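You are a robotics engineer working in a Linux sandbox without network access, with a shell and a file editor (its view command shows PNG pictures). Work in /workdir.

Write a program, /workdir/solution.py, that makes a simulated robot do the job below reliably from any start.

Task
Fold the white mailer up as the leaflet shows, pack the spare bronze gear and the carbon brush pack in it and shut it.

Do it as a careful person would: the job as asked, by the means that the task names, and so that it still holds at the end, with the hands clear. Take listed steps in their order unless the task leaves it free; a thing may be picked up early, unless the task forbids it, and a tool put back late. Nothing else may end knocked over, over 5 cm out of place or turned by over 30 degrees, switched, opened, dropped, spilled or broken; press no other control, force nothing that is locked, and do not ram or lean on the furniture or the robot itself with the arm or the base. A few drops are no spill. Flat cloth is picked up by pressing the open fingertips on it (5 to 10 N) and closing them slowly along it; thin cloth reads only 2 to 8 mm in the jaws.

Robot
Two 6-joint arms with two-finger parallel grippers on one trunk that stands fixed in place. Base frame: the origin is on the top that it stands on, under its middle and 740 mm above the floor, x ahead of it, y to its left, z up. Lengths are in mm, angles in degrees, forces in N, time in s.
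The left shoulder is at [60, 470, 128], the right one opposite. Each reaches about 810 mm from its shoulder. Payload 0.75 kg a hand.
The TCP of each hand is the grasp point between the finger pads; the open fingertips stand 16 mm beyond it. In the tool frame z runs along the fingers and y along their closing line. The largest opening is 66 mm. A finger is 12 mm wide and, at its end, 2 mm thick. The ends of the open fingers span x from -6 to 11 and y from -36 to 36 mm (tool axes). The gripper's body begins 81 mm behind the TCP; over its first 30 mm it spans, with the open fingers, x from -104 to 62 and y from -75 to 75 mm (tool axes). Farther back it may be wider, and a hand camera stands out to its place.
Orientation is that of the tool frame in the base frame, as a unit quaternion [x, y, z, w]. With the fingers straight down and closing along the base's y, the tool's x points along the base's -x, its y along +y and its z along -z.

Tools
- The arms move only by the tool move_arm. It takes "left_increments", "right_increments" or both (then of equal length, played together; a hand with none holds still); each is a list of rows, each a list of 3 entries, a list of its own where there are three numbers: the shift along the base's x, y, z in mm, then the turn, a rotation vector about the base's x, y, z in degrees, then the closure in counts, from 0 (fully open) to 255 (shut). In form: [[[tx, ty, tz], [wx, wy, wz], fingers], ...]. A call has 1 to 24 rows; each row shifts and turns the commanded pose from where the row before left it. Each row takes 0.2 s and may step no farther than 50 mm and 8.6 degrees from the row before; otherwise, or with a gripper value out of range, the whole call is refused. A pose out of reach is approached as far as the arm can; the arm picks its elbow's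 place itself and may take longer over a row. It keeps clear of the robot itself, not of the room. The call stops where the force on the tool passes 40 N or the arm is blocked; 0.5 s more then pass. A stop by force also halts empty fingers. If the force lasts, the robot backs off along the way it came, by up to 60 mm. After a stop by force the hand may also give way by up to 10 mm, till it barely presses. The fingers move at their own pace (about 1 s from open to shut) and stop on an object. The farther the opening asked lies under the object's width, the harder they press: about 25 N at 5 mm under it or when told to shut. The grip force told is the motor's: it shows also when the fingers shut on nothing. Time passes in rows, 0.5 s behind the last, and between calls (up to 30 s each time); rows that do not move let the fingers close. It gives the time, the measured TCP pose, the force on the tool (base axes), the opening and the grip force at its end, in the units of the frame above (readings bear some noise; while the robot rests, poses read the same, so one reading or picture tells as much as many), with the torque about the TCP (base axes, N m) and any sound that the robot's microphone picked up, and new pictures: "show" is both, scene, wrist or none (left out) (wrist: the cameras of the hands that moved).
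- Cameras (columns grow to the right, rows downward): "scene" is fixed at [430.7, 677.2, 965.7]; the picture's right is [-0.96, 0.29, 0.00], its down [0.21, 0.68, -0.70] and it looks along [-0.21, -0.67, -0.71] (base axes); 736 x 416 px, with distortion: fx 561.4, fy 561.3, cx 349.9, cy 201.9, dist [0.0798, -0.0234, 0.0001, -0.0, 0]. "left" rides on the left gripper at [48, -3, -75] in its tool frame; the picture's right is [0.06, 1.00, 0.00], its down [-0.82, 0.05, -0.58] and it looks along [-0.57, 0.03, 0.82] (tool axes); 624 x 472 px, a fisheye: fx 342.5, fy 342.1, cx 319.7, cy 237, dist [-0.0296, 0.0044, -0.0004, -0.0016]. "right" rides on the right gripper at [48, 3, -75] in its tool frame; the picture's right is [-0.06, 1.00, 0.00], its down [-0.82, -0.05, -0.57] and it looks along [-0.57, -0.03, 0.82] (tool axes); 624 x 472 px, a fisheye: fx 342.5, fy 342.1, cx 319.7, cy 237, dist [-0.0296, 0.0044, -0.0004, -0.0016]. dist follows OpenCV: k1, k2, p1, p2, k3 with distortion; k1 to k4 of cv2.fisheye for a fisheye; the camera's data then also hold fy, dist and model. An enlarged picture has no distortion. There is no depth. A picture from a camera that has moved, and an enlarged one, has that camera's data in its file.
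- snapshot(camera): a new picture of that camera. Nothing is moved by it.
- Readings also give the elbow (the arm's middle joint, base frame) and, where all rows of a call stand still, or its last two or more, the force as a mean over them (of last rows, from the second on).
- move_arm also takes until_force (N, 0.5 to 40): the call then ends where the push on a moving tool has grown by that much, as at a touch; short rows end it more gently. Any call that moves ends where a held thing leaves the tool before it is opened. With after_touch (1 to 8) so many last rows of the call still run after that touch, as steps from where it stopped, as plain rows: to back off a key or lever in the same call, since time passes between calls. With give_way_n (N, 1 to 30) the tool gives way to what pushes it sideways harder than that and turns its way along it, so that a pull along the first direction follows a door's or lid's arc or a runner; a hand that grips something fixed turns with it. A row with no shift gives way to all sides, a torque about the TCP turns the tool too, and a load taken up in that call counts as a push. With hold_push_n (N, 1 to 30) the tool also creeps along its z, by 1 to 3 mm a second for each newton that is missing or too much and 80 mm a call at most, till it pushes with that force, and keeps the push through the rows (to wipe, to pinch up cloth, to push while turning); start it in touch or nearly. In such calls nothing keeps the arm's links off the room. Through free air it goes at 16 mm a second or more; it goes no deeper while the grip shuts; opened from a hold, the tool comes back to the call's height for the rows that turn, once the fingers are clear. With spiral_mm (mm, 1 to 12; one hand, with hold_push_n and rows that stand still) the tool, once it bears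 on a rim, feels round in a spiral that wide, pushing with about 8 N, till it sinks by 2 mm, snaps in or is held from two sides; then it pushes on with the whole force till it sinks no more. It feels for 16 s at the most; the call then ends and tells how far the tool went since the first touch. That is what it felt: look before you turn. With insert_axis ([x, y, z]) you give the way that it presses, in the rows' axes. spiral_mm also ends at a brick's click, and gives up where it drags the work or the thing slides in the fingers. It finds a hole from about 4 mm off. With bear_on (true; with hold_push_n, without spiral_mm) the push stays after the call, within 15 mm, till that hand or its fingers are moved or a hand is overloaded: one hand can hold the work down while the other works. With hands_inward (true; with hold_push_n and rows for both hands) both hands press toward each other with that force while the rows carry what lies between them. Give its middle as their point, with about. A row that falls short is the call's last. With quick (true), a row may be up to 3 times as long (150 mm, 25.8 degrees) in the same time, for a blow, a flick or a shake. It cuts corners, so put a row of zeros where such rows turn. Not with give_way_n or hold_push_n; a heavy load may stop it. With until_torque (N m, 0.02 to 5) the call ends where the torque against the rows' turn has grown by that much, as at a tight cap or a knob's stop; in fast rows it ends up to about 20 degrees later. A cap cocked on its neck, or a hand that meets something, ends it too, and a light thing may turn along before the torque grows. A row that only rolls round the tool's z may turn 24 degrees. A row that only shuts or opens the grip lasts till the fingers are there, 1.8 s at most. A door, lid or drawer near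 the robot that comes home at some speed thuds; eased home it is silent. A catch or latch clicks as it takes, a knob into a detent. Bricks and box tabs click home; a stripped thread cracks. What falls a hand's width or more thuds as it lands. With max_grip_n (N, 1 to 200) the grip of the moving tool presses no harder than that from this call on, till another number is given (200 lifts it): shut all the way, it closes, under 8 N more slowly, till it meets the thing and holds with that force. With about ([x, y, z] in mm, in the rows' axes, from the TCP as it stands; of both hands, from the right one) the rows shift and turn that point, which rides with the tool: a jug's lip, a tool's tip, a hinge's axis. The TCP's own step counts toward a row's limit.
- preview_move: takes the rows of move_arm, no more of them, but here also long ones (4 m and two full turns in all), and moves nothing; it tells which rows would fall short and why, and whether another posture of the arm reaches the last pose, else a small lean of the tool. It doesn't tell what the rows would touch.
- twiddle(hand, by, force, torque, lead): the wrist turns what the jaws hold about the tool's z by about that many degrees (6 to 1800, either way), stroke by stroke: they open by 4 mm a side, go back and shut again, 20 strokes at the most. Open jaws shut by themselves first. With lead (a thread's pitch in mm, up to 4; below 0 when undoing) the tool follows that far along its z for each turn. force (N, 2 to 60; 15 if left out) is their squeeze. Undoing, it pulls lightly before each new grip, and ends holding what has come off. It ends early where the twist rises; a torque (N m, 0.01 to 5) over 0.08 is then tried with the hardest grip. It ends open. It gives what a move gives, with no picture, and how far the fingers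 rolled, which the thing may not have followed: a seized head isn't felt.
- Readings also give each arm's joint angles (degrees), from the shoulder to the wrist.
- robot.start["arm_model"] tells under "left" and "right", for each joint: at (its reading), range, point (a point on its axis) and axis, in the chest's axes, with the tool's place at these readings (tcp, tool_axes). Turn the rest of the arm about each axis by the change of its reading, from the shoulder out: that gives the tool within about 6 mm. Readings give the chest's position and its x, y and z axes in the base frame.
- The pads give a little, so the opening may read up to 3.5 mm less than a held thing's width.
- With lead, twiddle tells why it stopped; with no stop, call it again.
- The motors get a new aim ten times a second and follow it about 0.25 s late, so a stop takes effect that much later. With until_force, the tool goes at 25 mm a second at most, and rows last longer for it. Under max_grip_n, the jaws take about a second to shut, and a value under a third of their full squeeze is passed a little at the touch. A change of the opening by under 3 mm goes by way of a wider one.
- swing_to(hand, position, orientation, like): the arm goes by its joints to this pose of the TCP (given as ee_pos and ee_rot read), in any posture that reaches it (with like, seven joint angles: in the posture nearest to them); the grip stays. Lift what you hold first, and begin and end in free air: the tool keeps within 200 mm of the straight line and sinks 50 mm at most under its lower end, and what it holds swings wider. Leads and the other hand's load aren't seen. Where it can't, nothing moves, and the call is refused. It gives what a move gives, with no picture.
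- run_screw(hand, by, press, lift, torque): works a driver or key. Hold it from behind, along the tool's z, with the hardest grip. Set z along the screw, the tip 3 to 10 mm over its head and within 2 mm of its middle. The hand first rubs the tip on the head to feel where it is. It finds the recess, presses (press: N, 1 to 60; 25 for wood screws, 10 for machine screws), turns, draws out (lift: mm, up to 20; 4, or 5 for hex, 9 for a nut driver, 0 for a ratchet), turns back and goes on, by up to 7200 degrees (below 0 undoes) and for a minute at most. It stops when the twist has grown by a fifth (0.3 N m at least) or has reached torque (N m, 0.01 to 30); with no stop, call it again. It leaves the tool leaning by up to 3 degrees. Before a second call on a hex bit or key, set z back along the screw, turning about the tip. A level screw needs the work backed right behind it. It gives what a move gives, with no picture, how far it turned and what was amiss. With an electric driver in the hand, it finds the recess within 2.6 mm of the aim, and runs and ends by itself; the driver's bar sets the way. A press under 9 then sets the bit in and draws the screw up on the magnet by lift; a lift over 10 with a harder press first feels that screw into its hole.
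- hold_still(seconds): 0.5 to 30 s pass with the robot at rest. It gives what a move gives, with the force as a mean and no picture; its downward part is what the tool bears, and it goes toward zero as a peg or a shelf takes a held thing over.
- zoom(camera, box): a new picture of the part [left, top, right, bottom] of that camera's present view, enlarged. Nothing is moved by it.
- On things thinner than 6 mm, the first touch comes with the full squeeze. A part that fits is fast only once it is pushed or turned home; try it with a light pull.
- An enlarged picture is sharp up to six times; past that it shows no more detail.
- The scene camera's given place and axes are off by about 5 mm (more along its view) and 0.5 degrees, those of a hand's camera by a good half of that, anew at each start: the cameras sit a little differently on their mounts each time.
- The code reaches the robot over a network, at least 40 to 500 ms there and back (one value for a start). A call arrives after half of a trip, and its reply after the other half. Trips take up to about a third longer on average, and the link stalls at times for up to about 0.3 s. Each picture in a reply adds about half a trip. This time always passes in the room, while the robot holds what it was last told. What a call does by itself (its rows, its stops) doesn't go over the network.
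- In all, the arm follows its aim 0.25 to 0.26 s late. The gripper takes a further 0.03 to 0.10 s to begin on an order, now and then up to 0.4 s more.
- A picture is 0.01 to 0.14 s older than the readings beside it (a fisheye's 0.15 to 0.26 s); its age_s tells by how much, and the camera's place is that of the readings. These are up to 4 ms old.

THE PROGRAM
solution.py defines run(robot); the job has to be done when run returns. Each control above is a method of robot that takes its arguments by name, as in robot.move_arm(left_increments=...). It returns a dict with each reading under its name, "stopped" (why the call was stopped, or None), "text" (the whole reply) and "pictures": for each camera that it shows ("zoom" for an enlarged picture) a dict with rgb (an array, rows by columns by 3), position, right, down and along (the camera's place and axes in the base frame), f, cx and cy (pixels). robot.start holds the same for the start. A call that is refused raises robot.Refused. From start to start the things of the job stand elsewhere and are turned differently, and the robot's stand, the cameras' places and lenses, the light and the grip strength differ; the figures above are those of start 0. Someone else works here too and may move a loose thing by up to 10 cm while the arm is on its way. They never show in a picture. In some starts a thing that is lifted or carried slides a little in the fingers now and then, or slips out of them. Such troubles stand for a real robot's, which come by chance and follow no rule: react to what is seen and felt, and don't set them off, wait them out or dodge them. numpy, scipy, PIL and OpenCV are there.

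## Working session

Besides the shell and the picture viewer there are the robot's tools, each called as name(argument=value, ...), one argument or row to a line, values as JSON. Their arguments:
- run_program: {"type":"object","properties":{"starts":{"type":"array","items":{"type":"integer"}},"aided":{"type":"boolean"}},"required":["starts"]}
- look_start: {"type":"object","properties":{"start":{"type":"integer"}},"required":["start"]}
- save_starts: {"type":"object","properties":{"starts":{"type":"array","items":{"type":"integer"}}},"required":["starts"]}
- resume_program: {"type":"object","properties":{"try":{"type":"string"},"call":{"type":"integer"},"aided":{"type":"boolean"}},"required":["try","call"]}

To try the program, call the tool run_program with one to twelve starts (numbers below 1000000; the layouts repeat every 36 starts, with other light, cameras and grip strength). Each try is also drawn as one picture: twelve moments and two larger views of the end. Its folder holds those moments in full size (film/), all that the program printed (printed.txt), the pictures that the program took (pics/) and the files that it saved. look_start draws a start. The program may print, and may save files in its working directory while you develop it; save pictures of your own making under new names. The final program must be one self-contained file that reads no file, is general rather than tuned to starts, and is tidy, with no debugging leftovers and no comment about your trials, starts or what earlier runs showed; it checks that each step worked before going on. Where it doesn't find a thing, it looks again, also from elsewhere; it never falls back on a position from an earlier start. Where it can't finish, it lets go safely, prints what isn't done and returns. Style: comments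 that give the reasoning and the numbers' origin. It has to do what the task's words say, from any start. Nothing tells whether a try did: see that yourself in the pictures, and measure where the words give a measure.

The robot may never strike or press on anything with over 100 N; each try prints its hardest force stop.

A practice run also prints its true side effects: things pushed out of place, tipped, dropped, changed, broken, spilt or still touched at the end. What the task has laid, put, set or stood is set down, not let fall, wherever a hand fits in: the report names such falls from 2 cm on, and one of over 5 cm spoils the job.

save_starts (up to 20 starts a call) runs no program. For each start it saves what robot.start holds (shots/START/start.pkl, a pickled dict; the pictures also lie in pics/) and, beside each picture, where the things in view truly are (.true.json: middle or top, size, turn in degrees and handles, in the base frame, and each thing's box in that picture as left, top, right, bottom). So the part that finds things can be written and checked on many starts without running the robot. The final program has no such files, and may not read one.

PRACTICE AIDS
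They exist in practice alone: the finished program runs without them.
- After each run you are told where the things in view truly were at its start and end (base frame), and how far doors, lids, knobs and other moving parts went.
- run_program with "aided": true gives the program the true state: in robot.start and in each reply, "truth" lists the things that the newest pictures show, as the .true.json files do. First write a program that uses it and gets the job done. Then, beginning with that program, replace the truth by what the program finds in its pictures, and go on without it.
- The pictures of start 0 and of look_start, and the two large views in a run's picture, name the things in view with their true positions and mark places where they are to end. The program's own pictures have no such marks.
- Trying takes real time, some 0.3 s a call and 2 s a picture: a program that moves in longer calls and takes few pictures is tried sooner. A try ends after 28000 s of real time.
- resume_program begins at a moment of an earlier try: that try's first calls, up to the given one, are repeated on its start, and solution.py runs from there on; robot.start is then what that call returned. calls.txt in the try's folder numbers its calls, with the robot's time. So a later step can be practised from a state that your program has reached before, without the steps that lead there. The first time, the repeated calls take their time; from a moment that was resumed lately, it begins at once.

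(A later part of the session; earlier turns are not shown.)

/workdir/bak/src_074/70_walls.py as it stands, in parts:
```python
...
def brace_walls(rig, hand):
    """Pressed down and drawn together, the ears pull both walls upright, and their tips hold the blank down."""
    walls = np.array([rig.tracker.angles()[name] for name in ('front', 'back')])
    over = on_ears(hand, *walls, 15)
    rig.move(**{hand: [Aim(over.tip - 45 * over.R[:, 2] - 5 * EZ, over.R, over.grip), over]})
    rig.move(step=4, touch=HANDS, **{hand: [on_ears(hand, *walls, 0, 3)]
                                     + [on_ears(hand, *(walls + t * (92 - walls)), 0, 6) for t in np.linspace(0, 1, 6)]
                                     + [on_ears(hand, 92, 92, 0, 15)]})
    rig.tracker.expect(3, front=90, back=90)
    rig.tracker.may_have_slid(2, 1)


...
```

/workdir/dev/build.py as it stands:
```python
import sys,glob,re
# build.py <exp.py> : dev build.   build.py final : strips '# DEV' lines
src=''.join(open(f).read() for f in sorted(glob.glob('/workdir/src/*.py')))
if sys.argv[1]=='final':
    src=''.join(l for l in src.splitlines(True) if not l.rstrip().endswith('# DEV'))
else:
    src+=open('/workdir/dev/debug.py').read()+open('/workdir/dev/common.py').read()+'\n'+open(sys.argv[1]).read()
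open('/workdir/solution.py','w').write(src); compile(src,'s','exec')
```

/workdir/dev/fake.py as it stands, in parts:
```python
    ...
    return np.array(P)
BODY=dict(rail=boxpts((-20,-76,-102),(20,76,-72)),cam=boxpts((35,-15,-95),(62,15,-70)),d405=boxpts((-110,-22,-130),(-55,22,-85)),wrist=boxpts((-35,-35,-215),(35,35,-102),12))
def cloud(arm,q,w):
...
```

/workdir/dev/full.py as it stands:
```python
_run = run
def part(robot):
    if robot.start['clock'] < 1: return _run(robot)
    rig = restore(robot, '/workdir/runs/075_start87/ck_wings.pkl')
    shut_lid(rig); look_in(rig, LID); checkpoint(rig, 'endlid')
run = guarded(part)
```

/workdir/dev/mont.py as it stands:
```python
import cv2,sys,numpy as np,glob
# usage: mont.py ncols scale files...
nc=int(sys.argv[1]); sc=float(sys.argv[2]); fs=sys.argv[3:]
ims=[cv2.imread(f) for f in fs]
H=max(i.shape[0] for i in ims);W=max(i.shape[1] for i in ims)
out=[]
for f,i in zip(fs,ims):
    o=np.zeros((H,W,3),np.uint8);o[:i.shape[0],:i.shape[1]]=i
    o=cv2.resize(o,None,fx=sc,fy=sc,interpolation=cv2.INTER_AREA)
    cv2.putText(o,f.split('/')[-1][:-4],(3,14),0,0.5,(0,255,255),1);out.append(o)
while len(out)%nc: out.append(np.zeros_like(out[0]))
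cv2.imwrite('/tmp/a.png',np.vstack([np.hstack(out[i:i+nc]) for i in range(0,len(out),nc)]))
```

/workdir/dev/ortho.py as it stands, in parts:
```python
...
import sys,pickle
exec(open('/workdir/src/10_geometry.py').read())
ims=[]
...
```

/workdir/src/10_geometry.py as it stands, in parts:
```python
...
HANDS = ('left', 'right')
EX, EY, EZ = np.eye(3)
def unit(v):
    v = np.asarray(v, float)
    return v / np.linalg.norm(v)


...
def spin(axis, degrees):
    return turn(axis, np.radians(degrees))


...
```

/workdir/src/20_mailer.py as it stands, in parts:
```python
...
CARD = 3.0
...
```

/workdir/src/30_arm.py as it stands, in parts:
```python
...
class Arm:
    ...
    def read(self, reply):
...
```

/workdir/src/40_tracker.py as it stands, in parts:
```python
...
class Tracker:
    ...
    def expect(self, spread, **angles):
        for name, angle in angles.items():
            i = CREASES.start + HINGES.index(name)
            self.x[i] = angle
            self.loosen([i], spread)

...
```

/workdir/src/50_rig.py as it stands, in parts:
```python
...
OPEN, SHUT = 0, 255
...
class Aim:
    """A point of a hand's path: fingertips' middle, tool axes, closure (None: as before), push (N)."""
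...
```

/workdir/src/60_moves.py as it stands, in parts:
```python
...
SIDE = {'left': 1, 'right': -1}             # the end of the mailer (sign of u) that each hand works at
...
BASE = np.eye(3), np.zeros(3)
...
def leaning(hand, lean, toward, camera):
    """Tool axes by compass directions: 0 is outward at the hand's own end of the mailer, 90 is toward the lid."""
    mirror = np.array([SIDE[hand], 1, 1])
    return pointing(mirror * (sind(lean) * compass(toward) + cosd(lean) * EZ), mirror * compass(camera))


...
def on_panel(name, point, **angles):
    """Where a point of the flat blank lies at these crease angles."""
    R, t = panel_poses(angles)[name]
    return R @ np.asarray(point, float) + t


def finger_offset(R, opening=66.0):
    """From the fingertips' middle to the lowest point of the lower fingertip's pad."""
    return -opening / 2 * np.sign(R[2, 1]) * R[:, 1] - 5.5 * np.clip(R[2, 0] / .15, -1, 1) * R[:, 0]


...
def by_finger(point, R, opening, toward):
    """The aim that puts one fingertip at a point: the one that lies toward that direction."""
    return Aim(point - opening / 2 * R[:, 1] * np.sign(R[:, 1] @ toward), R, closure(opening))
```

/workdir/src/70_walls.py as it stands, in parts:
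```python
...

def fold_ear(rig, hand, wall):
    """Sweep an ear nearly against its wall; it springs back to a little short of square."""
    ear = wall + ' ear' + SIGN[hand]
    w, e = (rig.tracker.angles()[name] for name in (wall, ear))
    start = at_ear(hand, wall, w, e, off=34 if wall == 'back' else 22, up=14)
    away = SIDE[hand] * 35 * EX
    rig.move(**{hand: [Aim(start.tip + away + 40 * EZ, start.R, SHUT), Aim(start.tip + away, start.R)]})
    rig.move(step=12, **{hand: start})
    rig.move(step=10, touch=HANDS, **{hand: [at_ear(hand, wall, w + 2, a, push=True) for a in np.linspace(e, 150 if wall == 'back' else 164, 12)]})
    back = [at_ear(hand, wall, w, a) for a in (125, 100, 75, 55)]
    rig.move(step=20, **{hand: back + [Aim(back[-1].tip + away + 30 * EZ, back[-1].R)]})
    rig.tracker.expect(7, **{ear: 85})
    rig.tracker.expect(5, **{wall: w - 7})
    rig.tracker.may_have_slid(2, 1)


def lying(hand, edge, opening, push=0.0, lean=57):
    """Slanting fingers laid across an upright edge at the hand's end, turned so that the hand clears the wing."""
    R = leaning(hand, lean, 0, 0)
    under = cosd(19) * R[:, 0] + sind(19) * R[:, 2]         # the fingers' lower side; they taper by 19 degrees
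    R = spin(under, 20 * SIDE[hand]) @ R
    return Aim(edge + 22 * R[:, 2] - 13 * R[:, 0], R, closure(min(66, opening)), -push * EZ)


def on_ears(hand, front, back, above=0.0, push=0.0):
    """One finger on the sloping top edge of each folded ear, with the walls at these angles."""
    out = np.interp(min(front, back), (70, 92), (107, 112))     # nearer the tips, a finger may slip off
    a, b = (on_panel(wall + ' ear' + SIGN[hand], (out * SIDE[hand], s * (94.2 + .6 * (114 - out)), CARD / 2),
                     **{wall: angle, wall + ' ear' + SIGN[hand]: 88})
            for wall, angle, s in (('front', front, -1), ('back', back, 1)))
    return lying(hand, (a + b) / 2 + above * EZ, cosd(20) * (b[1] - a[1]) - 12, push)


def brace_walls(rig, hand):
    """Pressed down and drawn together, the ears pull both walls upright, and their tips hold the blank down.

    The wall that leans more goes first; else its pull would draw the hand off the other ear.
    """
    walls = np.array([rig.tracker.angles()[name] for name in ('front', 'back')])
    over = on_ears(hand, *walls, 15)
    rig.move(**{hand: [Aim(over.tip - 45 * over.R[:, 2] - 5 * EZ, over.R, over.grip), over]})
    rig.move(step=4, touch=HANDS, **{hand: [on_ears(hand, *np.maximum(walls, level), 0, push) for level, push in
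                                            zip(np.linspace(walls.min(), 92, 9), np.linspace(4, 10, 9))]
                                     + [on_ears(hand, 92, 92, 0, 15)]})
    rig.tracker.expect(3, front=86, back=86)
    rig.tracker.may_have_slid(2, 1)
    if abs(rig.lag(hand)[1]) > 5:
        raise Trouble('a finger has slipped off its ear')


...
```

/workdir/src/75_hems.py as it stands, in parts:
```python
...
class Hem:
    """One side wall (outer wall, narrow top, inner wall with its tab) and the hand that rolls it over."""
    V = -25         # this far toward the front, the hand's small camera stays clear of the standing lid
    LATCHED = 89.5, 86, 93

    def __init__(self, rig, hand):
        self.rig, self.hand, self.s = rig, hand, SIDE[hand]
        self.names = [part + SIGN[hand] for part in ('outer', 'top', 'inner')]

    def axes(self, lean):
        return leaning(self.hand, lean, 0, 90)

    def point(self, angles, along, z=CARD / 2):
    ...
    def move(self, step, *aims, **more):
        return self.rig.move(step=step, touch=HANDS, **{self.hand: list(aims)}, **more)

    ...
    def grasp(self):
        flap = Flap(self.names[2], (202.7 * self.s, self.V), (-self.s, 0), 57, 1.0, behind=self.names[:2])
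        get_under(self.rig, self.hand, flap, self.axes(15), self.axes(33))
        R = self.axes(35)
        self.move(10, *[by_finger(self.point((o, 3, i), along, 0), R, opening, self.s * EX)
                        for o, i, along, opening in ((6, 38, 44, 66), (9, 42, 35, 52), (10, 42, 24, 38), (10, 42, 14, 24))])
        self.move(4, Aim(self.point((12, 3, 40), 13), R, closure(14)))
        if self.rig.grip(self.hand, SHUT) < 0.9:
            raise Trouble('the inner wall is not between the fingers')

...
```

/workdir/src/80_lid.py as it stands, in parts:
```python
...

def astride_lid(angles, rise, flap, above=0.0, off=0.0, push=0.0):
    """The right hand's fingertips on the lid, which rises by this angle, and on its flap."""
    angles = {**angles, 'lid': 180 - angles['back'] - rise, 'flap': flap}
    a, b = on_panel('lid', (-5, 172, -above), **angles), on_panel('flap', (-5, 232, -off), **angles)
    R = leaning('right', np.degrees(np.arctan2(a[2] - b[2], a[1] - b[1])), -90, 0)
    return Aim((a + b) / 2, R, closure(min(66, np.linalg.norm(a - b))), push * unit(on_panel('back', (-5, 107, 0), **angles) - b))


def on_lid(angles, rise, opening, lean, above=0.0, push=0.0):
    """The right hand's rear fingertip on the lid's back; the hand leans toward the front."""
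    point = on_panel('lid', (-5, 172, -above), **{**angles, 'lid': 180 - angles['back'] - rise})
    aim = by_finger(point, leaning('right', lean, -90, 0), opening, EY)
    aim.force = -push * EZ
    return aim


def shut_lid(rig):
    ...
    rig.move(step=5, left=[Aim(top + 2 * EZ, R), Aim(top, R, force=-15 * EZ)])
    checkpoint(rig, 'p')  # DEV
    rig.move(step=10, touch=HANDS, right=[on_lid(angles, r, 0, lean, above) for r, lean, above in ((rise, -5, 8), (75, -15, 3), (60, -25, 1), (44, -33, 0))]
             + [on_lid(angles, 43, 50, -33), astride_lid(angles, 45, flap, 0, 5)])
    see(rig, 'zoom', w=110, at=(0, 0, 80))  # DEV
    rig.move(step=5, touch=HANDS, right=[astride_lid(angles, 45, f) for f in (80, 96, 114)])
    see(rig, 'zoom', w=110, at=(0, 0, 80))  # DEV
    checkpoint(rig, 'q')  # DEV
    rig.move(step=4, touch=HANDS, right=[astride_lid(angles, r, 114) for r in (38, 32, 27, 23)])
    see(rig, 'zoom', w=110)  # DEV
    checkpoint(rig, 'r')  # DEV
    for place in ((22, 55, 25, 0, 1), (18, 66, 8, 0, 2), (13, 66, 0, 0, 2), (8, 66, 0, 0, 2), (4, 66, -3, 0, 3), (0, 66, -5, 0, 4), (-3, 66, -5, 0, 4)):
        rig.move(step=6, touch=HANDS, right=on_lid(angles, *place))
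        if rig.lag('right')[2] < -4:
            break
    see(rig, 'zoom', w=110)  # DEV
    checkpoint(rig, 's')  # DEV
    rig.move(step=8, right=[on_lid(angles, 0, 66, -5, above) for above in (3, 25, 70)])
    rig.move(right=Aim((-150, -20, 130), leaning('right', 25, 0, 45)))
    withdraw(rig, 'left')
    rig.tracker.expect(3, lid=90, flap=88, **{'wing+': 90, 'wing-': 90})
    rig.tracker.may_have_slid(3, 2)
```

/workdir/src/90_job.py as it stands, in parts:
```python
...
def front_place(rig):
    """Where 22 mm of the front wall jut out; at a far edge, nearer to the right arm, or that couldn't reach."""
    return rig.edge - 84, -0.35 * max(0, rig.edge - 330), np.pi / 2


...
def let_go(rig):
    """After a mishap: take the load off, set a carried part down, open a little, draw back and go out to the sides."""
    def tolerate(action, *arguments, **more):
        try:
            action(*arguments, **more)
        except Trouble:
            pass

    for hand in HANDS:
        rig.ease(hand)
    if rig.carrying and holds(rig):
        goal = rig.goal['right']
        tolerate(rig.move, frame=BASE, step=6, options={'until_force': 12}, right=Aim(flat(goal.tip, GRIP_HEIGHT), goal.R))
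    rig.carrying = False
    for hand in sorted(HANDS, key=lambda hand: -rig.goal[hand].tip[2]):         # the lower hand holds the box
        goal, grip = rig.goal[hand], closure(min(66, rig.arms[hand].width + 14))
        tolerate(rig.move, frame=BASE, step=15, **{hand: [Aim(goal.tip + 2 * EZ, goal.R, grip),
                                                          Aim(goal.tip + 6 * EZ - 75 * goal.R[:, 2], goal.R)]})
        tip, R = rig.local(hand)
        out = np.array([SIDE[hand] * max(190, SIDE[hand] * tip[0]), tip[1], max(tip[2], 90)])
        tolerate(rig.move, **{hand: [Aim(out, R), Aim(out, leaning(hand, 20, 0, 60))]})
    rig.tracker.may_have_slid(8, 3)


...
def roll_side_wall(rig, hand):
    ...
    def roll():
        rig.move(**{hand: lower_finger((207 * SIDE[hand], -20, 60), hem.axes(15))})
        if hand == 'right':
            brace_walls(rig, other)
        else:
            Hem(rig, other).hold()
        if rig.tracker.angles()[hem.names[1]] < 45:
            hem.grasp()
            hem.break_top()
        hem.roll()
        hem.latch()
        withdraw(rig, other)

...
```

```bash
cd /workdir
python3 - <<'E'
import re
def sub(f,a,b,n=1):
    s=open(f).read(); assert s.count(a)>=1,(f,a); open(f,'w').write(s.replace(a,b) if n==0 else s.replace(a,b,n))
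f='src/80_lid.py'
sub(f,'''def astride_lid(angles''','''def over_lid(lean):
    """The right hand leaning toward the front, and a little outward, or the two hands' rear cameras would meet."""
    return leaning('right', lean, -90, 0) @ spin(EY, -14)


def astride_lid(angles''')
sub(f,"on_panel('lid', (-5, 172, -above), **angles), on_panel('flap', (-5, 232, -off), **angles)","on_panel('lid', (-28, 172, -above), **angles), on_panel('flap', (-28, 230, -off), **angles)")
sub(f,"R = leaning('right', np.degrees(np.arctan2(a[2] - b[2], a[1] - b[1])), -90, 0)","R = over_lid(np.degrees(np.arctan2(a[2] - b[2], a[1] - b[1])))")
sub(f,"push * unit(on_panel('back', (-5, 107, 0), **angles) - b))","-push * EZ)")
sub(f,"point = on_panel('lid', (-5, 172, -above)","point = on_panel('lid', (-28, 172, -above)")
sub(f,"by_finger(point, leaning('right', lean, -90, 0), opening, EY)","by_finger(point, over_lid(lean), opening, EY)")
sub(f,"[astride_lid(angles, r, 114) for r in (38, 32, 27, 23)]","[astride_lid(angles, r, 114, push=2) for r in (38, 32, 27, 23, 20)]")
sub(f,"((22, 55, 25, 0, 1), (18, 66, 8, 0, 2), (13, 66, 0, 0, 2), (8, 66, 0, 0, 2), (4, 66, -3, 0, 3), (0, 66, -5, 0, 4), (-3, 66, -5, 0, 4))","((19, 38, 30, 0, 2), (17, 48, 12, 0, 2), (13, 60, 0, 0, 2), (8, 66, 0, 0, 2), (4, 66, -3, 0, 3), (0, 66, -5, 0, 4), (-3, 66, -5, 0, 4))")
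sub(f,"    rig.move(step=8, right=[on_lid(angles, 0, 66, -5, above) for above in (3, 25, 70)])","    goal = rig.goal['right']\n    rig.move(step=8, frame=BASE, right=[Aim(goal.tip + up * EZ, goal.R) for up in (6, 25, 70)])")
f='src/75_hems.py'
sub(f,"    V = -25         # this far toward the front, the hand's small camera stays clear of the standing lid\n","    V = -22\n")
sub(f,'''    def axes(self, lean):
        return leaning(self.hand, lean, 0, 90)
''','''    def axes(self, lean, tilt=10):
        """Tilted toward the front, the hand's small camera stays clear of the standing lid and its wing."""
        return leaning(self.hand, lean, 0, 90) @ spin(EY, tilt)
''')
sub(f,"flap, self.axes(15), self.axes(33))","flap, self.axes(15, 0), self.axes(33, 0))")
sub(f,"(202.7 * self.s, self.V), (-self.s, 0)","(202.7 * self.s, self.V - 3), (-self.s, 0)")
f='src/90_job.py'
sub(f,"hem.axes(15))})","hem.axes(15, 0))})")
sub(f,"-0.35 * max(0, rig.edge - 330)","-0.6 * max(0, rig.edge - 325)")
sub(f,"""            fold_ear(rig, hand, wall)
""","""            fold_ear(rig, hand, wall)
        if hand == 'left':
            right_front_wall(rig)
""")
f='src/70_walls.py'
sub(f,'''def lying(hand''','''def right_front_wall(rig):
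    """Folding its ears has bent the front wall out by some 20 degrees. Pushed upright once, it leans like the back wall again."""
    R = leaning('left', 36, -55, 95)

    def at(angle, off=6.0, push=0.0):
        return Aim(on_panel('front', (12, -88, -off), front=angle), R, SHUT, push * EY)

    start = at(52, 14)
    rig.move(left=[Aim((110, -115, 70), R), Aim(start.tip + (0, -8, 45), R), start])
    rig.move(step=8, touch=HANDS, left=[at(angle, push=push) for angle, push in ((65, 0), (78, 1), (90, 2))])
    rig.move(step=20, left=[at(75), at(62, 10), Aim((40, -110, 80), R), Aim((140, -70, 95), R)])
    rig.tracker.expect(4, front=71)


def lying(hand''')
sub(f,"    out = np.interp(min(front, back), (70, 92), (107, 112))     # nearer the tips, a finger may slip off\n","")
sub(f,"(out * SIDE[hand], s * (94.2 + .6 * (114 - out)), CARD / 2)","(114 * SIDE[hand], s * 94.2, CARD / 2)")
sub(f,'''and their tips hold the blank down.

    The wall that leans more goes first; else its pull would draw the hand off the other ear.
    """''','''and their tips hold the blank down."""''')
sub(f,'''[on_ears(hand, *np.maximum(walls, level), 0, push) for level, push in
                                            zip(np.linspace(walls.min(), 92, 9), np.linspace(4, 10, 9))]''','''[on_ears(hand, *walls, 0, 3)]
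                                     + [on_ears(hand, *(walls + t * (92 - walls)), 0, 6) for t in np.linspace(0, 1, 6)]''')
E
grep -n "def on_ears" -A8 bak/src_074/70_walls.py | cut -c1-170; grep -n "def on_ears" -A7 src/70_walls.py| cut -c1-170
python3 - <<'E'
exec(open('/workdir/src/10_geometry.py').read()); exec(open('/workdir/src/20_mailer.py').read()); 
s=open('/workdir/src/60_moves.py').read(); exec(s[:s.index('def finger_offset')])
print((leaning('right',20,-90,0)@spin(EY,-14)).round(2)); print((leaning('right',20,0,90)@spin(EY,10)).round(2)); print((leaning('left',20,0,90)@spin(EY,10)).round(2))
E
python3 dev/build.py dev/full.py; Q=1 python3 dev/fake.py 13 | tail -20;  Q=1 EDGE=405 python3 dev/fake.py 13 | tail -5
```

```text
181:def on_ears(hand, front, back, above=0.0, push=0.0):
182-    """One finger on the sloping top edge of each folded ear, with the walls at these angles."""
183-    a, b = (on_panel(wall + ' ear' + SIGN[hand], (114 * SIDE[hand], v, CARD / 2),
184-                     **{wall: angle, wall + ' ear' + SIGN[hand]: 88})
185-            for wall, angle, v in (('front', front, -94.2), ('back', back, 94.2)))
186-    return lying(hand, (a + b) / 2 + above * EZ, cosd(20) * (b[1] - a[1]) - 12, push)
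187-
188-
189-def brace_walls(rig, hand):
214:def on_ears(hand, front, back, above=0.0, push=0.0):
215-    """One finger on the sloping top edge of each folded ear, with the walls at these angles."""
216-    a, b = (on_panel(wall + ' ear' + SIGN[hand], (114 * SIDE[hand], s * 94.2, CARD / 2),
217-                     **{wall: angle, wall + ' ear' + SIGN[hand]: 88})
218-            for wall, angle, s in (('front', front, -1), ('back', back, 1)))
219-    return lying(hand, (a + b) / 2 + above * EZ, cosd(20) * (b[1] - a[1]) - 12, push)
220-
221-
[[-0.97 -0.    0.24]
 [ 0.08  0.94  0.33]
 [-0.23  0.34 -0.91]]
[[-0.06  0.94  0.34]
 [ 0.98  0.    0.17]
 [ 0.16  0.34 -0.93]]
[[ 0.06  0.94 -0.34]
 [ 0.98 -0.    0.17]
 [ 0.16 -0.34 -0.93]]
#118  l jointstep -17, l rail-table 18
#119  l rail-table 18
#120  l rail-table 17
#150  r jointstep -16
#158  hands 18
#191  l jointstep -16
  set gear [217.  32.   8.]
  set brush pack [217. -22.   8.]
#276  l jointstep -23
#285  r rail-flap -1
#286  r rail-flap -1
#287  r rail-flap -1
#288  r rail-flap -1, r rail-w- 4
#289  r rail-flap -1, r rail-w- 2
#290  r rail-flap -1, r rail-w- 1
#292  r rail-flap -1, r rail-w- 2
#295  l jointstep -23
The mailer is folded, packed and shut.
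time 598
NOTE done
#292  r rail-flap -1, r rail-w- 2
#295  l jointstep -23
The mailer is folded, packed and shut.
time 599
NOTE done
```

```bash
cd /workdir; sed -i 's/d405=boxpts((-110,-22,-130),(-55,22,-85))/d405=boxpts((-118,-22,-150),(-55,22,-85))/' dev/clear.py dev/fake.py; grep -n "d405" dev/fake.py | cut -c1-220; Q=1 python3 dev/fake.py 13 | grep -i "hands\|wing\|w-\|w+\|lid"; ls /tmp/fake* -d 2>/dev/null; grep -n "log.txt\|chdir" dev/fake.py | head
```

```text
15:BODY=dict(rail=boxpts((-20,-76,-102),(20,76,-72)),cam=boxpts((35,-15,-95),(62,15,-70)),d405=boxpts((-118,-22,-150),(-55,22,-85)),wrist=boxpts((-35,-35,-215),(35,35,-102),12))
#85  r rail-lid -1, r rail-flap -1, r rail-w- -1, r cam-w- -1, r d405-flap -1, r wrist-flap -1, r d405-lid -1, r wrist-lid -0, r wrist-w- -0
#86  r rail-lid -1, r rail-w- -1, r wrist-w- 5
#87  r rail-lid -1, r rail-w- -1, r wrist-lid -0, r wrist-flap -1, r wrist-w- -0, r cam-w- -1, r d405-flap -1, r rail-flap -1, r d405-lid -1
#95  r rail-w- 1, l rail-w+ -1
#158  hands 10
#199  hands 20
#288  r rail-flap -1, r rail-w- 4
#289  r rail-flap -1, r rail-w- 2
#290  r rail-flap -1, r rail-w- 1
#292  r rail-flap -1, r rail-w- 2
3:os.chdir('/tmp'); open('log.txt','w').close()
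99:l=open('log.txt').read()
```

resume_program(
  try="075_start87",
  call=357,
  aided=true,
)

```text
start 87: the program ran to its end; ended at 883 s after 26 calls; force stops 0; side effects: none; picture: runs/078_start87/film.png
truly, at the start (base frame, mm): white mailer middle [223.0, 96.0, 2.0], turned 64.0 degrees; spare bronze gear middle [172.0, -201.0, 8.0], turned 98.0 degrees; white mailer inside top [219.0, 97.0, 3.0], turned 64.0 degrees; carbon brush pack middle [18.0, -252.0, 9.0], turned 0.0 degrees; white mailer front wall middle [292.0, 61.0, 2.0], turned to 0.0 degrees (shut 90.0, open 0.0); white mailer right front ear middle [336.0, 153.0, 2.0], turned to -0.0 degrees (shut 90.0, open 0.0); white mailer left front ear middle [247.0, -29.0, 2.0], turned to -0.0 degrees (shut 90.0, open 0.0); white mailer right outer wall middle [272.0, 197.0, 2.0], turned to -0.0 degrees (shut 90.0, open 0.0); white mailer left outer wall middle [173.0, -5.0, 2.0], turned to -0.0 degrees (shut 90.0, open 0.0); white mailer right wall top middle [287.0, 226.0, 2.0], turned to -0.0 degrees (shut 90.0, open 0.0); white mailer left wall top middle [159.0, -34.0, 2.0], turned to -0.0 degrees (shut 90.0, open 0.0); white mailer back wall middle [153.0, 130.0, 2.0], turned to -0.0 degrees (shut 90.0, open 0.0); white mailer right inner wall middle [300.0, 254.0, 2.0], turned to -0.0 degrees (shut 90.0, open 0.0); white mailer left inner wall middle [145.0, -63.0, 2.0], turned to -0.0 degrees (shut 90.0, open 0.0); white mailer right back ear middle [199.0, 220.0, 2.0], turned to 0.0 degrees (shut 90.0, open 0.0); white mailer left back ear middle [109.0, 39.0, 2.0], turned to 0.0 degrees (shut 90.0, open 0.0)
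truly, at the end (base frame, mm): white mailer middle [247.0, -2.0, 1.0], turned 103.0 degrees; spare bronze gear middle [247.0, 23.0, 11.0], turned 40.0 degrees; white mailer inside top [243.0, -3.0, 3.0], turned 103.0 degrees; carbon brush pack middle [254.0, -30.0, 11.0], turned 11.0 degrees; white mailer left wall top middle [265.0, -80.0, 59.0], turned to 95.0 degrees (shut 90.0, open 0.0); white mailer right wall top middle [229.0, 76.0, 59.0], turned to 89.5 degrees (shut 90.0, open 0.0); white mailer left lid wing middle [264.0, -67.0, 73.0], turned to 103.2 degrees (shut 90.0, open 0.0); white mailer right lid wing middle [234.0, 67.0, 72.0], turned to 95.9 degrees (shut 90.0, open 0.0); white mailer left outer wall middle [266.0, -83.0, 31.0], turned to 89.5 degrees (shut 90.0, open 0.0); white mailer right front ear middle [258.0, 83.0, 31.0], turned to 89.4 degrees (shut 90.0, open 0.0); white mailer left inner wall middle [264.0, -76.0, 31.0], turned to 84.3 degrees (shut 90.0, open 0.0); white mailer right outer wall middle [228.0, 80.0, 31.0], turned to 89.5 degrees (shut 90.0, open 0.0); white mailer left front ear middle [294.0, -73.0, 31.0], turned to 89.4 degrees (shut 90.0, open 0.0); white mailer lid middle [237.0, -4.0, 89.0], turned to 50.7 degrees (shut 90.0, open 0.0); white mailer tuck flap middle [297.0, 10.0, 111.0], turned to 53.3 degrees (shut 90.0, open 0.0); white mailer back wall middle [200.0, -13.0, 31.0], turned to 91.3 degrees (shut 90.0, open 0.0)
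truly, parts that move: white mailer front wall turns from 90 (shut) to 0 (open) degrees: 0 at the start, 0 to 85.5 on the way, 85.5 at the end; white mailer right front ear turns from 90 (shut) to 0 (open) degrees: -0 at the start, -0 to 90 on the way, 89.4 at the end; white mailer left front ear turns from 90 (shut) to 0 (open) degrees: -0 at the start, -0 to 89.4 on the way, 89.4 at the end; white mailer right outer wall turns from 90 (shut) to 0 (open) degrees: -0 at the start, -0 to 90.4 on the way, 89.5 at the end; white mailer left outer wall turns from 90 (shut) to 0 (open) degrees: -0 at the start, -0 to 89.5 on the way, 89.5 at the end; white mailer right wall top turns from 90 (shut) to 0 (open) degrees: -0 at the start, -0 to 89.5 on the way, 89.5 at the end; white mailer left wall top turns from 90 (shut) to 0 (open) degrees: -0 at the start, -0 to 95.1 on the way, 95 at the end; white mailer back wall turns from 90 (shut) to 0 (open) degrees: -0 at the start, -0 to 91.3 on the way, 91.3 at the end
```

```bash
cd /workdir; grep -v "^   doubt\|== check" runs/078_start87/log.txt | cut -c1-200 | head -24; python3 dev/mont.py 2 0.7 $(ls runs/078_start87/pics/*zoom.png | tail -5 | head -4)
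```

```text
#358 813s/15 L[88.8 10.5 80.3] e[-0.2 -1.5 -0.2] F[4 5 4] w55.1 R[-28.6  81.1 122.4] e[-0.6  0.4  0.7] F[1 0 4] | M(222,3,1) y86 t0 fe+=89 o+=90 t+=84 t-=95 back=85 i+=95 be+=89 be-=89 w+=96 flap=68 w
#359 816s/18 L[81.3 12.9 62.5] e[ 2.3  0.9 -4. ] F[-1 -3 22] w55.1 | M(222,2,1) y86 t0 front=85 o+=90 t+=90 i+=90
#360 819s/27 R[-26.2 -18.1 116.3] e[ 1.8 -0.2  3. ] F[-10   3   0] w52.4 | M(245,-2,1) y102 t0 back=91 i-=84 lid=44
#361 see zoom | 
#362 823s/36 R[-26.   -8.2 104.6] e[2.  0.9 1.9] F[-10   7   0] w34.2 | lid=47 flap=67
#363 see zoom | 
#364 827s/45 R[-26.4 -22.4  76.5] e[ 1.6 -0.8  3.9] F[-10   7   8] w33.4 | o-=90 lid=84 flap=44
#365 see zoom | 
#366 829s/49 R[-25.9 -18.9  75.5] e[2.1 6.1 3. ] F[11 -6  2] w37.6 | 
#367 831s/53 R[-26.8 -28.4  74.9] e[1.2 4.4 0. ] F[12 -6  1] w47.5 | M(246,-2,1) y103 t0 o+=90 lid=82 flap=52
#368 832s/57 R[-27.3 -36.8  74. ] e[ 0.7  3.8 -1.5] F[12 -6  0] w59.7 | M(247,-2,1) y103 t0 lid=80 flap=53
#369 834s/59 R[-27.4 -38.9  69.3] e[ 0.6  5.8 -0.7] F[ 0  2 10] | lid=84 flap=43
#370 835s/62 R[-27.5 -39.8  66.6] e[ 0.5  5.5 -0.5] F[12 -4  2] | fe-=89
#371 836s/64 R[-27.4 -39.9  66.5] e[0.6 5.6 2.8] F[10 -4  5] | 
#372 837s/67 R[-27.3 -39.9  66.4] e[0.7 5.6 6. ] F[-9  4 20] | 
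#373 see zoom | 
#374 841s/76 R[-26.8 -44.5 132.9] e[1.2 1.  2.5] F[ 1  1 -6] | lid=51 flap=53
#375 844s/81 R[-149.9  -20.9  128.9] e[ 0.1 -0.9 -1.1] F[ 9 -5  1] | 
#376 846s/84 L[79.  13.2 92.7] e[0.  1.2 1.2] F[ 2  1 -7] w55.1 | 
#377 849s/87 L[149.7 -20.5  94.7] e[-0.3 -0.5 -0.3] F[ 6  7 -3] | 
#378 850s/89 L[158.9 -19.9  96.1] e[-1.1  0.1  1.1] F[-9 -8 -1] R[-160.3  -20.7   93.1] e[-0.3 -0.7 -1.9] F[0 1 5] | 
#381 match left 49/115 BAD (229.8,-3.9) y83.7 sd[3.1 3.1] front=85~0 back=87~0 lid=15~7 flap=88~7 fe+=89~0 be+=90~0 o+=87~0 t+=83~3 i+=86~2 w+=144~7 fe-=89~0 be-=90~0 o-=87~0 t-=84~3 i-=86~2 | 
#381 match right 23/113 BAD (226.0,1.0) y86.0 sd[3.1 3.1] front=85~0 back=87~0 lid=20~7 flap=88~7 fe+=89~0 be+=90~0 o+=87~0 t+=82~3 i+=86~2 w+=140~7 fe-=89~0 be-=90~0 o-=87~0 t-=84~3 i-=86~2 | 
   search scene 57.0 [264.   16.   98.2]
```

View /tmp/a.png

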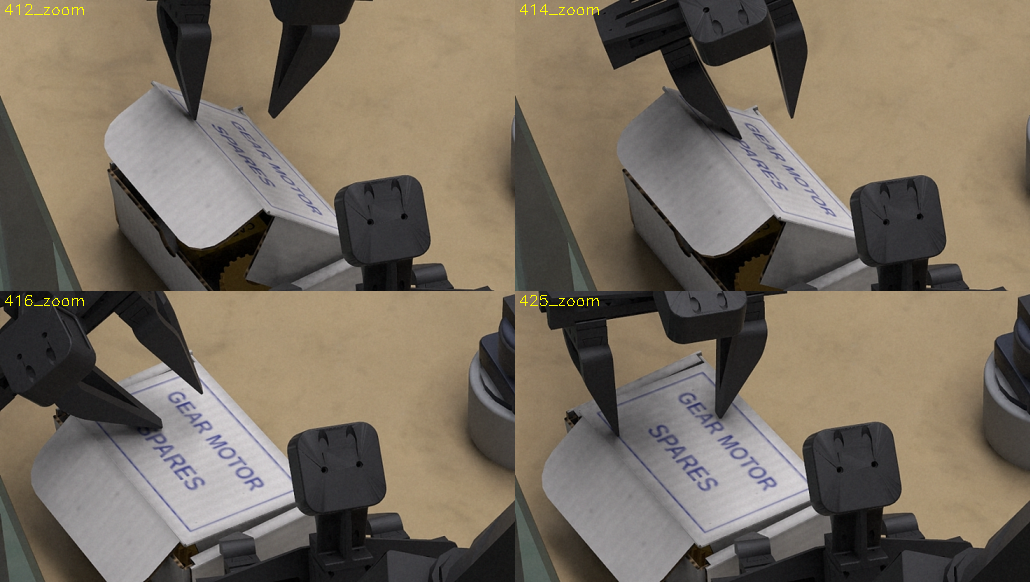

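```bash
cd /workdir; sed -i 's/spin(EY, -14)/spin(EY, -25)/; s/(-28, 172/(10, 172/g; s/(-28, 230/(10, 230/' src/80_lid.py; python3 dev/build.py dev/full.py; Q=1 python3 dev/fake.py 13 | grep -i "hands\|done\|reach"; grep -n "^#15[6-9] \|^#160 \|^#19[89] \|^#200 " /tmp/log.txt | cut -c1-150; cat src/45_finding.py src/62_looking.py
```

```text
#158  hands 10
#199  hands 20
NOTE done
125:#156 326s/9 R[-111.3  -22.    65.2] e[-0.  0.  0.] F[ 0 -1  0] | 
127:#157 327s/9 R[-111.3  -22.    65.2] e[ 0.  0. -0.] F[ 0 -1  0] | 
129:#158 328s/9 R[-117.5  -22.    61.1] e[-0. -0. -0.] F[ 0 -1  0] | 
130:#159 330s/9 R[-100.8  -31.6  112.6] e[ 0. -0. -0.] F[ 0 -1  0] w62.0 | 
131:#160 332s/9 R[-174.   -22.    61.9] e[-0. -0. -0.] F[ 0 -1  0] w62.0 | 
169:#198 401s/11 L[111.3 -22.   65.2] e[-0.  0.  0.] F[-1  0  0] | 
171:#199 402s/11 L[117.5 -22.   61.1] e[ 0. -0. -0.] F[-1  0  0] | 
172:#200 404s/11 L[100.8 -31.6 112.6] e[ 0.  0. -0.] F[-1  0  0] w62.0 | 


# ---------------------------------------------------------------- finding things anywhere on the table
GRID = 4.0
TABLE = np.stack(np.meshgrid(np.arange(-280, 600, GRID), np.arange(-560, 560, GRID), 0, indexing='ij'), -1)[:, :, 0]


def project(points, cam, pose):
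    """Pixel places; what lies behind the camera goes outside the picture."""
    return np.where(((points - pose[0]) @ pose[1][:, 2] > 20)[..., None], cam.project(points, pose), -1e3)


def search_mailer(tracker, cam, source, yaws, within=1e3):
    """The place (x, y, yaw) at which the mailer's outline, as it is folded now, best fits a picture's edges."""
    pose = tracker.camera_pose(cam, source)
    px = project(TABLE + CARD * EZ, cam, pose)
    light, clear = (sample(image, px) for image in edge_images(cam.rgb))
    slopes = (np.gradient(light, axis=0) + 1j * np.gradient(light, axis=1)) * (cv2.erode(clear, np.ones((3, 3))) > .99)[..., None]
    slopes /= np.maximum(np.abs(slopes), .1)
    # Squared, a slope is the same whichever side of the edge is the brighter.
    signed, unsigned = slopes[..., 0], (slopes ** 2).mean(-1)
    maps = [cv2.GaussianBlur(image, (0, 0), 1) for image in (signed.real, signed.imag, unsigned.real, unsigned.imag)]

    def shadow(points):                     # where the line of sight through them meets the table, as x + iy
        return (pose[0] + (points - pose[0]) * (pose[0][2] - CARD) / (pose[0][2] - points[:, 2:]))[:, :2] @ [1, 1j]

    best, x, half = (-1, None), tracker.x.copy(), 80
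    for x[2] in yaws:
        points, tangents, normals, _, kinds = tracker.edges(x, pose[0])
        at, along = (shadow(points) - x[:2] @ [1, 1j]) / GRID, shadow(points + tangents) - shadow(points)
        cell = np.rint(np.c_[at.real, at.imag]).astype(int) + half
        used = (np.abs(cell - half) <= half).all(1)
        inward, across = -normals[:, :2] * (kinds == BRIGHT)[:, None], -np.exp(2j * np.angle(along)) * (kinds == PLAIN)
        kernel = np.zeros((4, 2 * half + 1, 2 * half + 1), np.float32)
        kernel[:, cell[used, 0], cell[used, 1]] = np.c_[inward, across.real, across.imag][used].T
        score = sum(cv2.filter2D(image, -1, k, borderType=cv2.BORDER_CONSTANT) for image, k in zip(maps, kernel) if k.any())
        score *= np.linalg.norm(TABLE[..., :2] - x[:2], axis=-1) < within
        cell = np.unravel_index(score.argmax(), score.shape)
        if score[cell] > best[0]:
            best = score[cell], (*TABLE[cell][:2], x[2])
    log('   search', source, np.round(best[0]), np.array(best[1]) * [1, 1, 57.3])  # DEV
    return best[1]


def table_edge(tracker, cams):
    """The x at which the top ends: the first line across it where the wood's colour drops in some channel."""
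    xs, steps, card = np.arange(270, 480, 2.0), [], mailer_points(tracker)
    for hand, cam in cams.items():
        points = np.stack(np.meshgrid(xs, np.arange(-150, 151, 5.0) + cam.p[1], 0), -1)[:, :, 0]
        px = project(points, cam, tracker.camera_pose(cam, hand))
        light = sample(np.log(cam.rgb.astype(np.float32) + 20), px)
        bare = (sample(edge_images(cam.rgb)[1], px) > .9) & (np.linalg.norm(points[:, :, None] - card, axis=-1).min(-1) > 15)
        steps.append(np.ma.array((light[:, :-4] - light[:, 4:]).max(-1), mask=~(bare[:, :-4] & bare[:, 4:])))
    step = np.ma.median(np.ma.vstack(steps), 0).filled(0)
    first = np.argmax(step > .2)
    log('   edge', xs[2:-2][first], step[first - 3:first + 7] * 10)  # DEV
    return np.average(xs[2:-2][first:first + 5], weights=np.maximum(step[first:first + 5], 0)) if step.max() > .2 else None


def yellowness(rgb):
    """1 where a picture is clearly yellower than the wooden top, or glares as bronze does; 0 on the top itself."""
    red, green, blue = np.moveaxis(np.log(cv2.GaussianBlur(rgb.astype(np.float32), (0, 0), .7) + 10), -1, 0)
    yellow = (red + green) / 2 - blue
    wood = (yellow > .15) & (yellow < .8) & (red > green) & (red > np.log(90))
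    if wood.mean() < .02:
        return np.zeros_like(red)
    top = np.median(yellow[wood])
    glare = np.clip(green - np.percentile(green[wood], 90) - .08, 0, 1) * (yellow > .6 * top)
    return np.clip((yellow - top - .1) / .25 + glare / .15, 0, 1)


class Part:
    """A thing to be packed: its outline from above, its height, the width it is gripped by, its place in the box."""

    def __init__(self, name, outline, height, width, yaws, berth):
        self.name, self.outline = name, outline_samples(np.array(outline, float), gap=3)
        self.height, self.width, self.yaws, self.berth = height, width, np.radians(yaws), berth

    def fit(self, cam, pose, like, place):
        """The place (x, y, yaw) near this one where the silhouette stands out most, and by how much (0 to 1)."""
        place, yaws = np.array([place[0], place[1], 0.0]), self.yaws
        for count, mm, off in ((4, 3.0, 5), (3, 1.0, 2.5)):
            shifts = mm * np.arange(-count, count + 1)
            tries = place + np.stack(np.meshgrid(shifts, shifts, yaws), -1).reshape(-1, 3)
            turns = np.exp(1j * tries[:, 2:])
            at = tries[:, :1] + 1j * tries[:, 1:2] + turns * (self.outline[:, :2] @ [1, 1j])
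            out = turns * (self.outline[:, 2:] @ [1, 1j])
            z = self.height * (((pose[0][:2] @ [1, 1j] - at) / out).real < 0)     # the near side shows its foot
            inner, outer = (sample(like, project(np.stack([p.real, p.imag, z], -1), cam, pose))
                            for p in (at - off * out, at + off * out))
            score = (inner - outer).mean(1)
            place, yaws = tries[score.argmax()], (yaws - yaws.mean()) / 12
        return place, score.max()


# Sizes were measured on rectified pictures (mm).
GEAR = Part('gear', [23 * np.array([cosd(a), sind(a)]) for a in range(0, 360, 15)], 16, 46, [0], 27)
PACK = Part('brush pack', [(26, 18), (-26, 18), (-26, -18), (26, -18)], 17, 35, range(0, 180, 10), -27)
PARTS = (GEAR, PACK)


def spot_parts(tracker, cam, source):
    """name -> (place, score) of the parts that a picture shows. A blob is the part whose shape fits it better."""
    pose, like = tracker.camera_pose(cam, source), yellowness(cam.rgb)
    px = project(TABLE + 10 * EZ, cam, pose)
    radius = GRID * np.hypot(*np.indices((25, 25)) - 12)
    core, ring = radius < 19, (radius > 39) & (radius < 48)
    blobs = cv2.filter2D(sample(like, px), -1, core / core.sum() - 2.5 * ring / ring.sum()) * (TABLE[..., 0] < 440)
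    found = {}
    for _ in range(6):
        cell = np.unravel_index(blobs.argmax(), blobs.shape)
        if blobs[cell] < .4:
            break
        blobs[np.linalg.norm(TABLE - TABLE[cell], axis=-1) < 40] = 0
        place, score, name = max((part.fit(cam, pose, like, TABLE[cell]) + (part.name,) for part in PARTS), key=lambda f: f[1])
        if score > found.get(name, (None, .47))[1]:         # a yellow stripe on the floor scores about 0.4
            found[name] = place, score
    log('   spot', source, *[f'{n} {p[0] * [1, 1, 57.3]} {p[1]:.2f}' for n, p in found.items()])  # DEV
    return found


# ---------------------------------------------------------------- looking about
def search(rig, cam, source, yaws):
    """Look for the mailer all over a picture; what was known stays if it isn't found there."""
    tracker = rig.tracker
    known = tracker.state()
    tracker.put(*search_mailer(tracker, cam, source, yaws), 14, 2.5)
    if tracker.update(cam, source):
        return True
    tracker.accept(*known)
    return False


def any_angle(name, low, high, step=20):
    return [{name: angle} for angle in range(low, high + 1, step)]


def read_creases(tracker, cams, doubts, share):
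    """Take pictures in, after trying which of each doubt's guesses they bear out best. False if none of them fits."""
    for guesses in doubts:
        known, merits = tracker.state(), []
        guesses = [{name: tracker.angles()[name] for name in guesses[0]}] + guesses
        for guess in guesses:
            tracker.expect(7, **guess)
            fits = [tracker.match(cam, source) for source, cam in cams.items()]
            merits.append(sum(1.5 * agree - 0.5 * in_view for agree, in_view, _, _ in fits))
            tracker.accept(*known)
        merits[0] += 4                      # a crease that is out of sight stays as expected
        tracker.expect(7, **guesses[np.argmax(merits)])
        log('   doubt', *guesses[0], [int(g[k]) for g in guesses for k in list(g)[:1]], np.round(np.array(merits) - max(merits)).astype(int))  # DEV
    return any([tracker.update(cam, source, share) for source, cam in cams.items()])


def locate(rig, *sources, doubts=(), share=.6):
    """Bring the mailer's place and creases up to date. It may have slid far, or someone may have moved it."""
    tracker, cams = rig.tracker, {source: rig.picture(source) for source in sources}
    known = tracker.state()
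    debug_state(rig)  # DEV
    if read_creases(tracker, cams, doubts, share):
        return
    for source in ('scene', *sources):
        tracker.accept(*known)
        cam = cams.get(source) or rig.picture(source)
        tracker.put(*search_mailer(tracker, cam, source, tracker.x[2] + np.radians(np.arange(-45, 46, 3)), 130), 8, 2.5)
        tracker.update(cam, source, 0.4)
        if read_creases(tracker, cams, doubts, share):
            return
    tracker.accept(*known)
    raise Trouble('the mailer is not to be seen')


def overlooking(hand, x=220, y=265):
    """High over the hand's own side of the table, with its camera looking straight down (base frame)."""
    return Aim((x, SIDE[hand] * y, 235), pointing(spin(EY, 25) @ EZ, -EX), OPEN)


def note_parts(rig, cam, source):
    """Remember the parts that a picture shows well. The scene camera is far off, so its word only fills gaps."""
    for name, (place, score) in spot_parts(rig.tracker, cam, source).items():
        if name not in rig.places if source == 'scene' else score > .7:
            rig.places[name] = place


def find_blank(rig):
    """Find the flat blank with the arms drawn aside; where that fails, look from other places."""
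    yaws = np.radians(np.arange(0, 360, 3.0))
    for x, y in ((220, 265), (300, 400), (200, 150)):
        rig.move(frame=BASE, **{hand: overlooking(hand, x, y) for hand in HANDS})
        if any(search(rig, rig.picture(source), source, yaws) for source in ('scene', *HANDS)):
            return
    raise Trouble('the mailer is not to be seen')


def find_table_edge(rig):
    for x, y in ((250, 265), (320, 400)):
        rig.move(frame=BASE, **{hand: overlooking(hand, x, y) for hand in HANDS})
        cams = {hand: rig.picture(hand) for hand in HANDS}
        note_parts(rig, cams['right'], 'right')
        rig.edge = table_edge(rig.tracker, cams)
        if rig.edge:
            return
    raise Trouble("the table's edge is not to be seen")


def squared_up(rig):
    """The mailer's frame, turned square to the robot and kept off the mast: for poses that only look."""
    x, y = rig.tracker.x[:2]
    return turn(EZ, np.pi / 2), np.array([max(x, 185), min(y, 100), 0])


def calibrate(rig):
    """The readings are off by degrees. Views of the blank from postures like those of the work show by how much."""
    frame = squared_up(rig)
    for i, (u, v, z, lean, toward, camera) in enumerate(((135, 10, 150, 0, 0, 0), (120, -20, 110, 25, 0, 70), (130, 20, 100, 30, 0, -70),
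                                                         (125, -60, 90, 25, -45, 0), (160, 0, 70, 25, 0, 0))):
        rig.move(frame=frame, **{hand: Aim((u * s, v, z), leaning(hand, lean, toward, camera), OPEN) for hand, s in SIDE.items()})
        for hand in HANDS:
            cam = rig.picture(hand)
            if i in (0, 4):
                rig.tracker.see_fingers(cam, hand)
            rig.tracker.update(cam, hand)
    for h in HANDS:  # DEV
        c = rig.arms[h].calibration; log(h, np.degrees(c[:10]), c[10:13], np.degrees(c[13:]))  # DEV
```

resume_program(
  try="075_start87",
  call=357,
  aided=true,
)

```text
start 87: the program ran to its end; ended at 862 s after 25 calls; force stops 0; side effects: none; picture: runs/079_start87/film.png
truly, at the start (base frame, mm): white mailer middle [223.0, 96.0, 2.0], turned 64.0 degrees; spare bronze gear middle [172.0, -201.0, 8.0], turned 98.0 degrees; white mailer inside top [219.0, 97.0, 3.0], turned 64.0 degrees; carbon brush pack middle [18.0, -252.0, 9.0], turned 0.0 degrees; white mailer front wall middle [292.0, 61.0, 2.0], turned to 0.0 degrees (shut 90.0, open 0.0); white mailer right front ear middle [336.0, 153.0, 2.0], turned to -0.0 degrees (shut 90.0, open 0.0); white mailer left front ear middle [247.0, -29.0, 2.0], turned to -0.0 degrees (shut 90.0, open 0.0); white mailer right outer wall middle [272.0, 197.0, 2.0], turned to -0.0 degrees (shut 90.0, open 0.0); white mailer left outer wall middle [173.0, -5.0, 2.0], turned to -0.0 degrees (shut 90.0, open 0.0); white mailer right wall top middle [287.0, 226.0, 2.0], turned to -0.0 degrees (shut 90.0, open 0.0); white mailer left wall top middle [159.0, -34.0, 2.0], turned to -0.0 degrees (shut 90.0, open 0.0); white mailer back wall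 middle [153.0, 130.0, 2.0], turned to -0.0 degrees (shut 90.0, open 0.0); white mailer right inner wall middle [300.0, 254.0, 2.0], turned to -0.0 degrees (shut 90.0, open 0.0); white mailer left inner wall middle [145.0, -63.0, 2.0], turned to -0.0 degrees (shut 90.0, open 0.0); white mailer right back ear middle [199.0, 220.0, 2.0], turned to 0.0 degrees (shut 90.0, open 0.0); white mailer left back ear middle [109.0, 39.0, 2.0], turned to 0.0 degrees (shut 90.0, open 0.0)
truly, at the end (base frame, mm): white mailer middle [223.0, 3.0, 1.0], turned 86.0 degrees; white mailer right wall top middle [228.0, 83.0, 60.0], turned to 88.4 degrees (shut 90.0, open 0.0); white mailer left wall top middle [217.0, -77.0, 59.0], turned to 95.0 degrees (shut 90.0, open 0.0); white mailer left outer wall middle [217.0, -81.0, 31.0], turned to 89.5 degrees (shut 90.0, open 0.0); white mailer right outer wall middle [228.0, 86.0, 31.0], turned to 89.5 degrees (shut 90.0, open 0.0); white mailer left front ear middle [247.0, -79.0, 31.0], turned to 89.4 degrees (shut 90.0, open 0.0); white mailer right front ear middle [258.0, 81.0, 31.0], turned to 89.4 degrees (shut 90.0, open 0.0); white mailer left inner wall middle [218.0, -74.0, 31.0], turned to 84.3 degrees (shut 90.0, open 0.0); white mailer right lid wing middle [226.0, 72.0, 36.0], turned to 95.9 degrees (shut 90.0, open 0.0); white mailer left lid wing middle [217.0, -64.0, 37.0], turned to 103.2 degrees (shut 90.0, open 0.0); white mailer lid middle [222.0, 3.0, 57.0], turned to 91.4 degrees (shut 90.0, open 0.0); white mailer tuck flap middle [269.0, 0.0, 30.0], turned to 88.1 degrees (shut 90.0, open 0.0); white mailer front wall middle [274.0, -1.0, 30.0], turned to 85.0 degrees (shut 90.0, open 0.0); white mailer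 back wall middle [174.0, 6.0, 31.0], turned to 91.3 degrees (shut 90.0, open 0.0); leaflet middle [-201.0, 125.0, 133.0], turned 94.0 degrees
truly, parts that move: white mailer front wall turns from 90 (shut) to 0 (open) degrees: 0 at the start, 0 to 85.2 on the way, 85 at the end; white mailer right front ear turns from 90 (shut) to 0 (open) degrees: -0 at the start, -0 to 89.4 on the way, 89.4 at the end; white mailer left front ear turns from 90 (shut) to 0 (open) degrees: -0 at the start, -0 to 89.4 on the way, 89.4 at the end; white mailer right outer wall turns from 90 (shut) to 0 (open) degrees: -0 at the start, -0 to 89.6 on the way, 89.5 at the end; white mailer left outer wall turns from 90 (shut) to 0 (open) degrees: -0 at the start, -0 to 89.5 on the way, 89.5 at the end; white mailer right wall top turns from 90 (shut) to 0 (open) degrees: -0 at the start, -0 to 88.4 on the way, 88.4 at the end; white mailer left wall top turns from 90 (shut) to 0 (open) degrees: -0 at the start, -0 to 95.1 on the way, 95 at the end; white mailer back wall turns from 90 (shut) to 0 (open) degrees: -0 at the start, -0 to 91.3 on the way, 91.3 at the end
```

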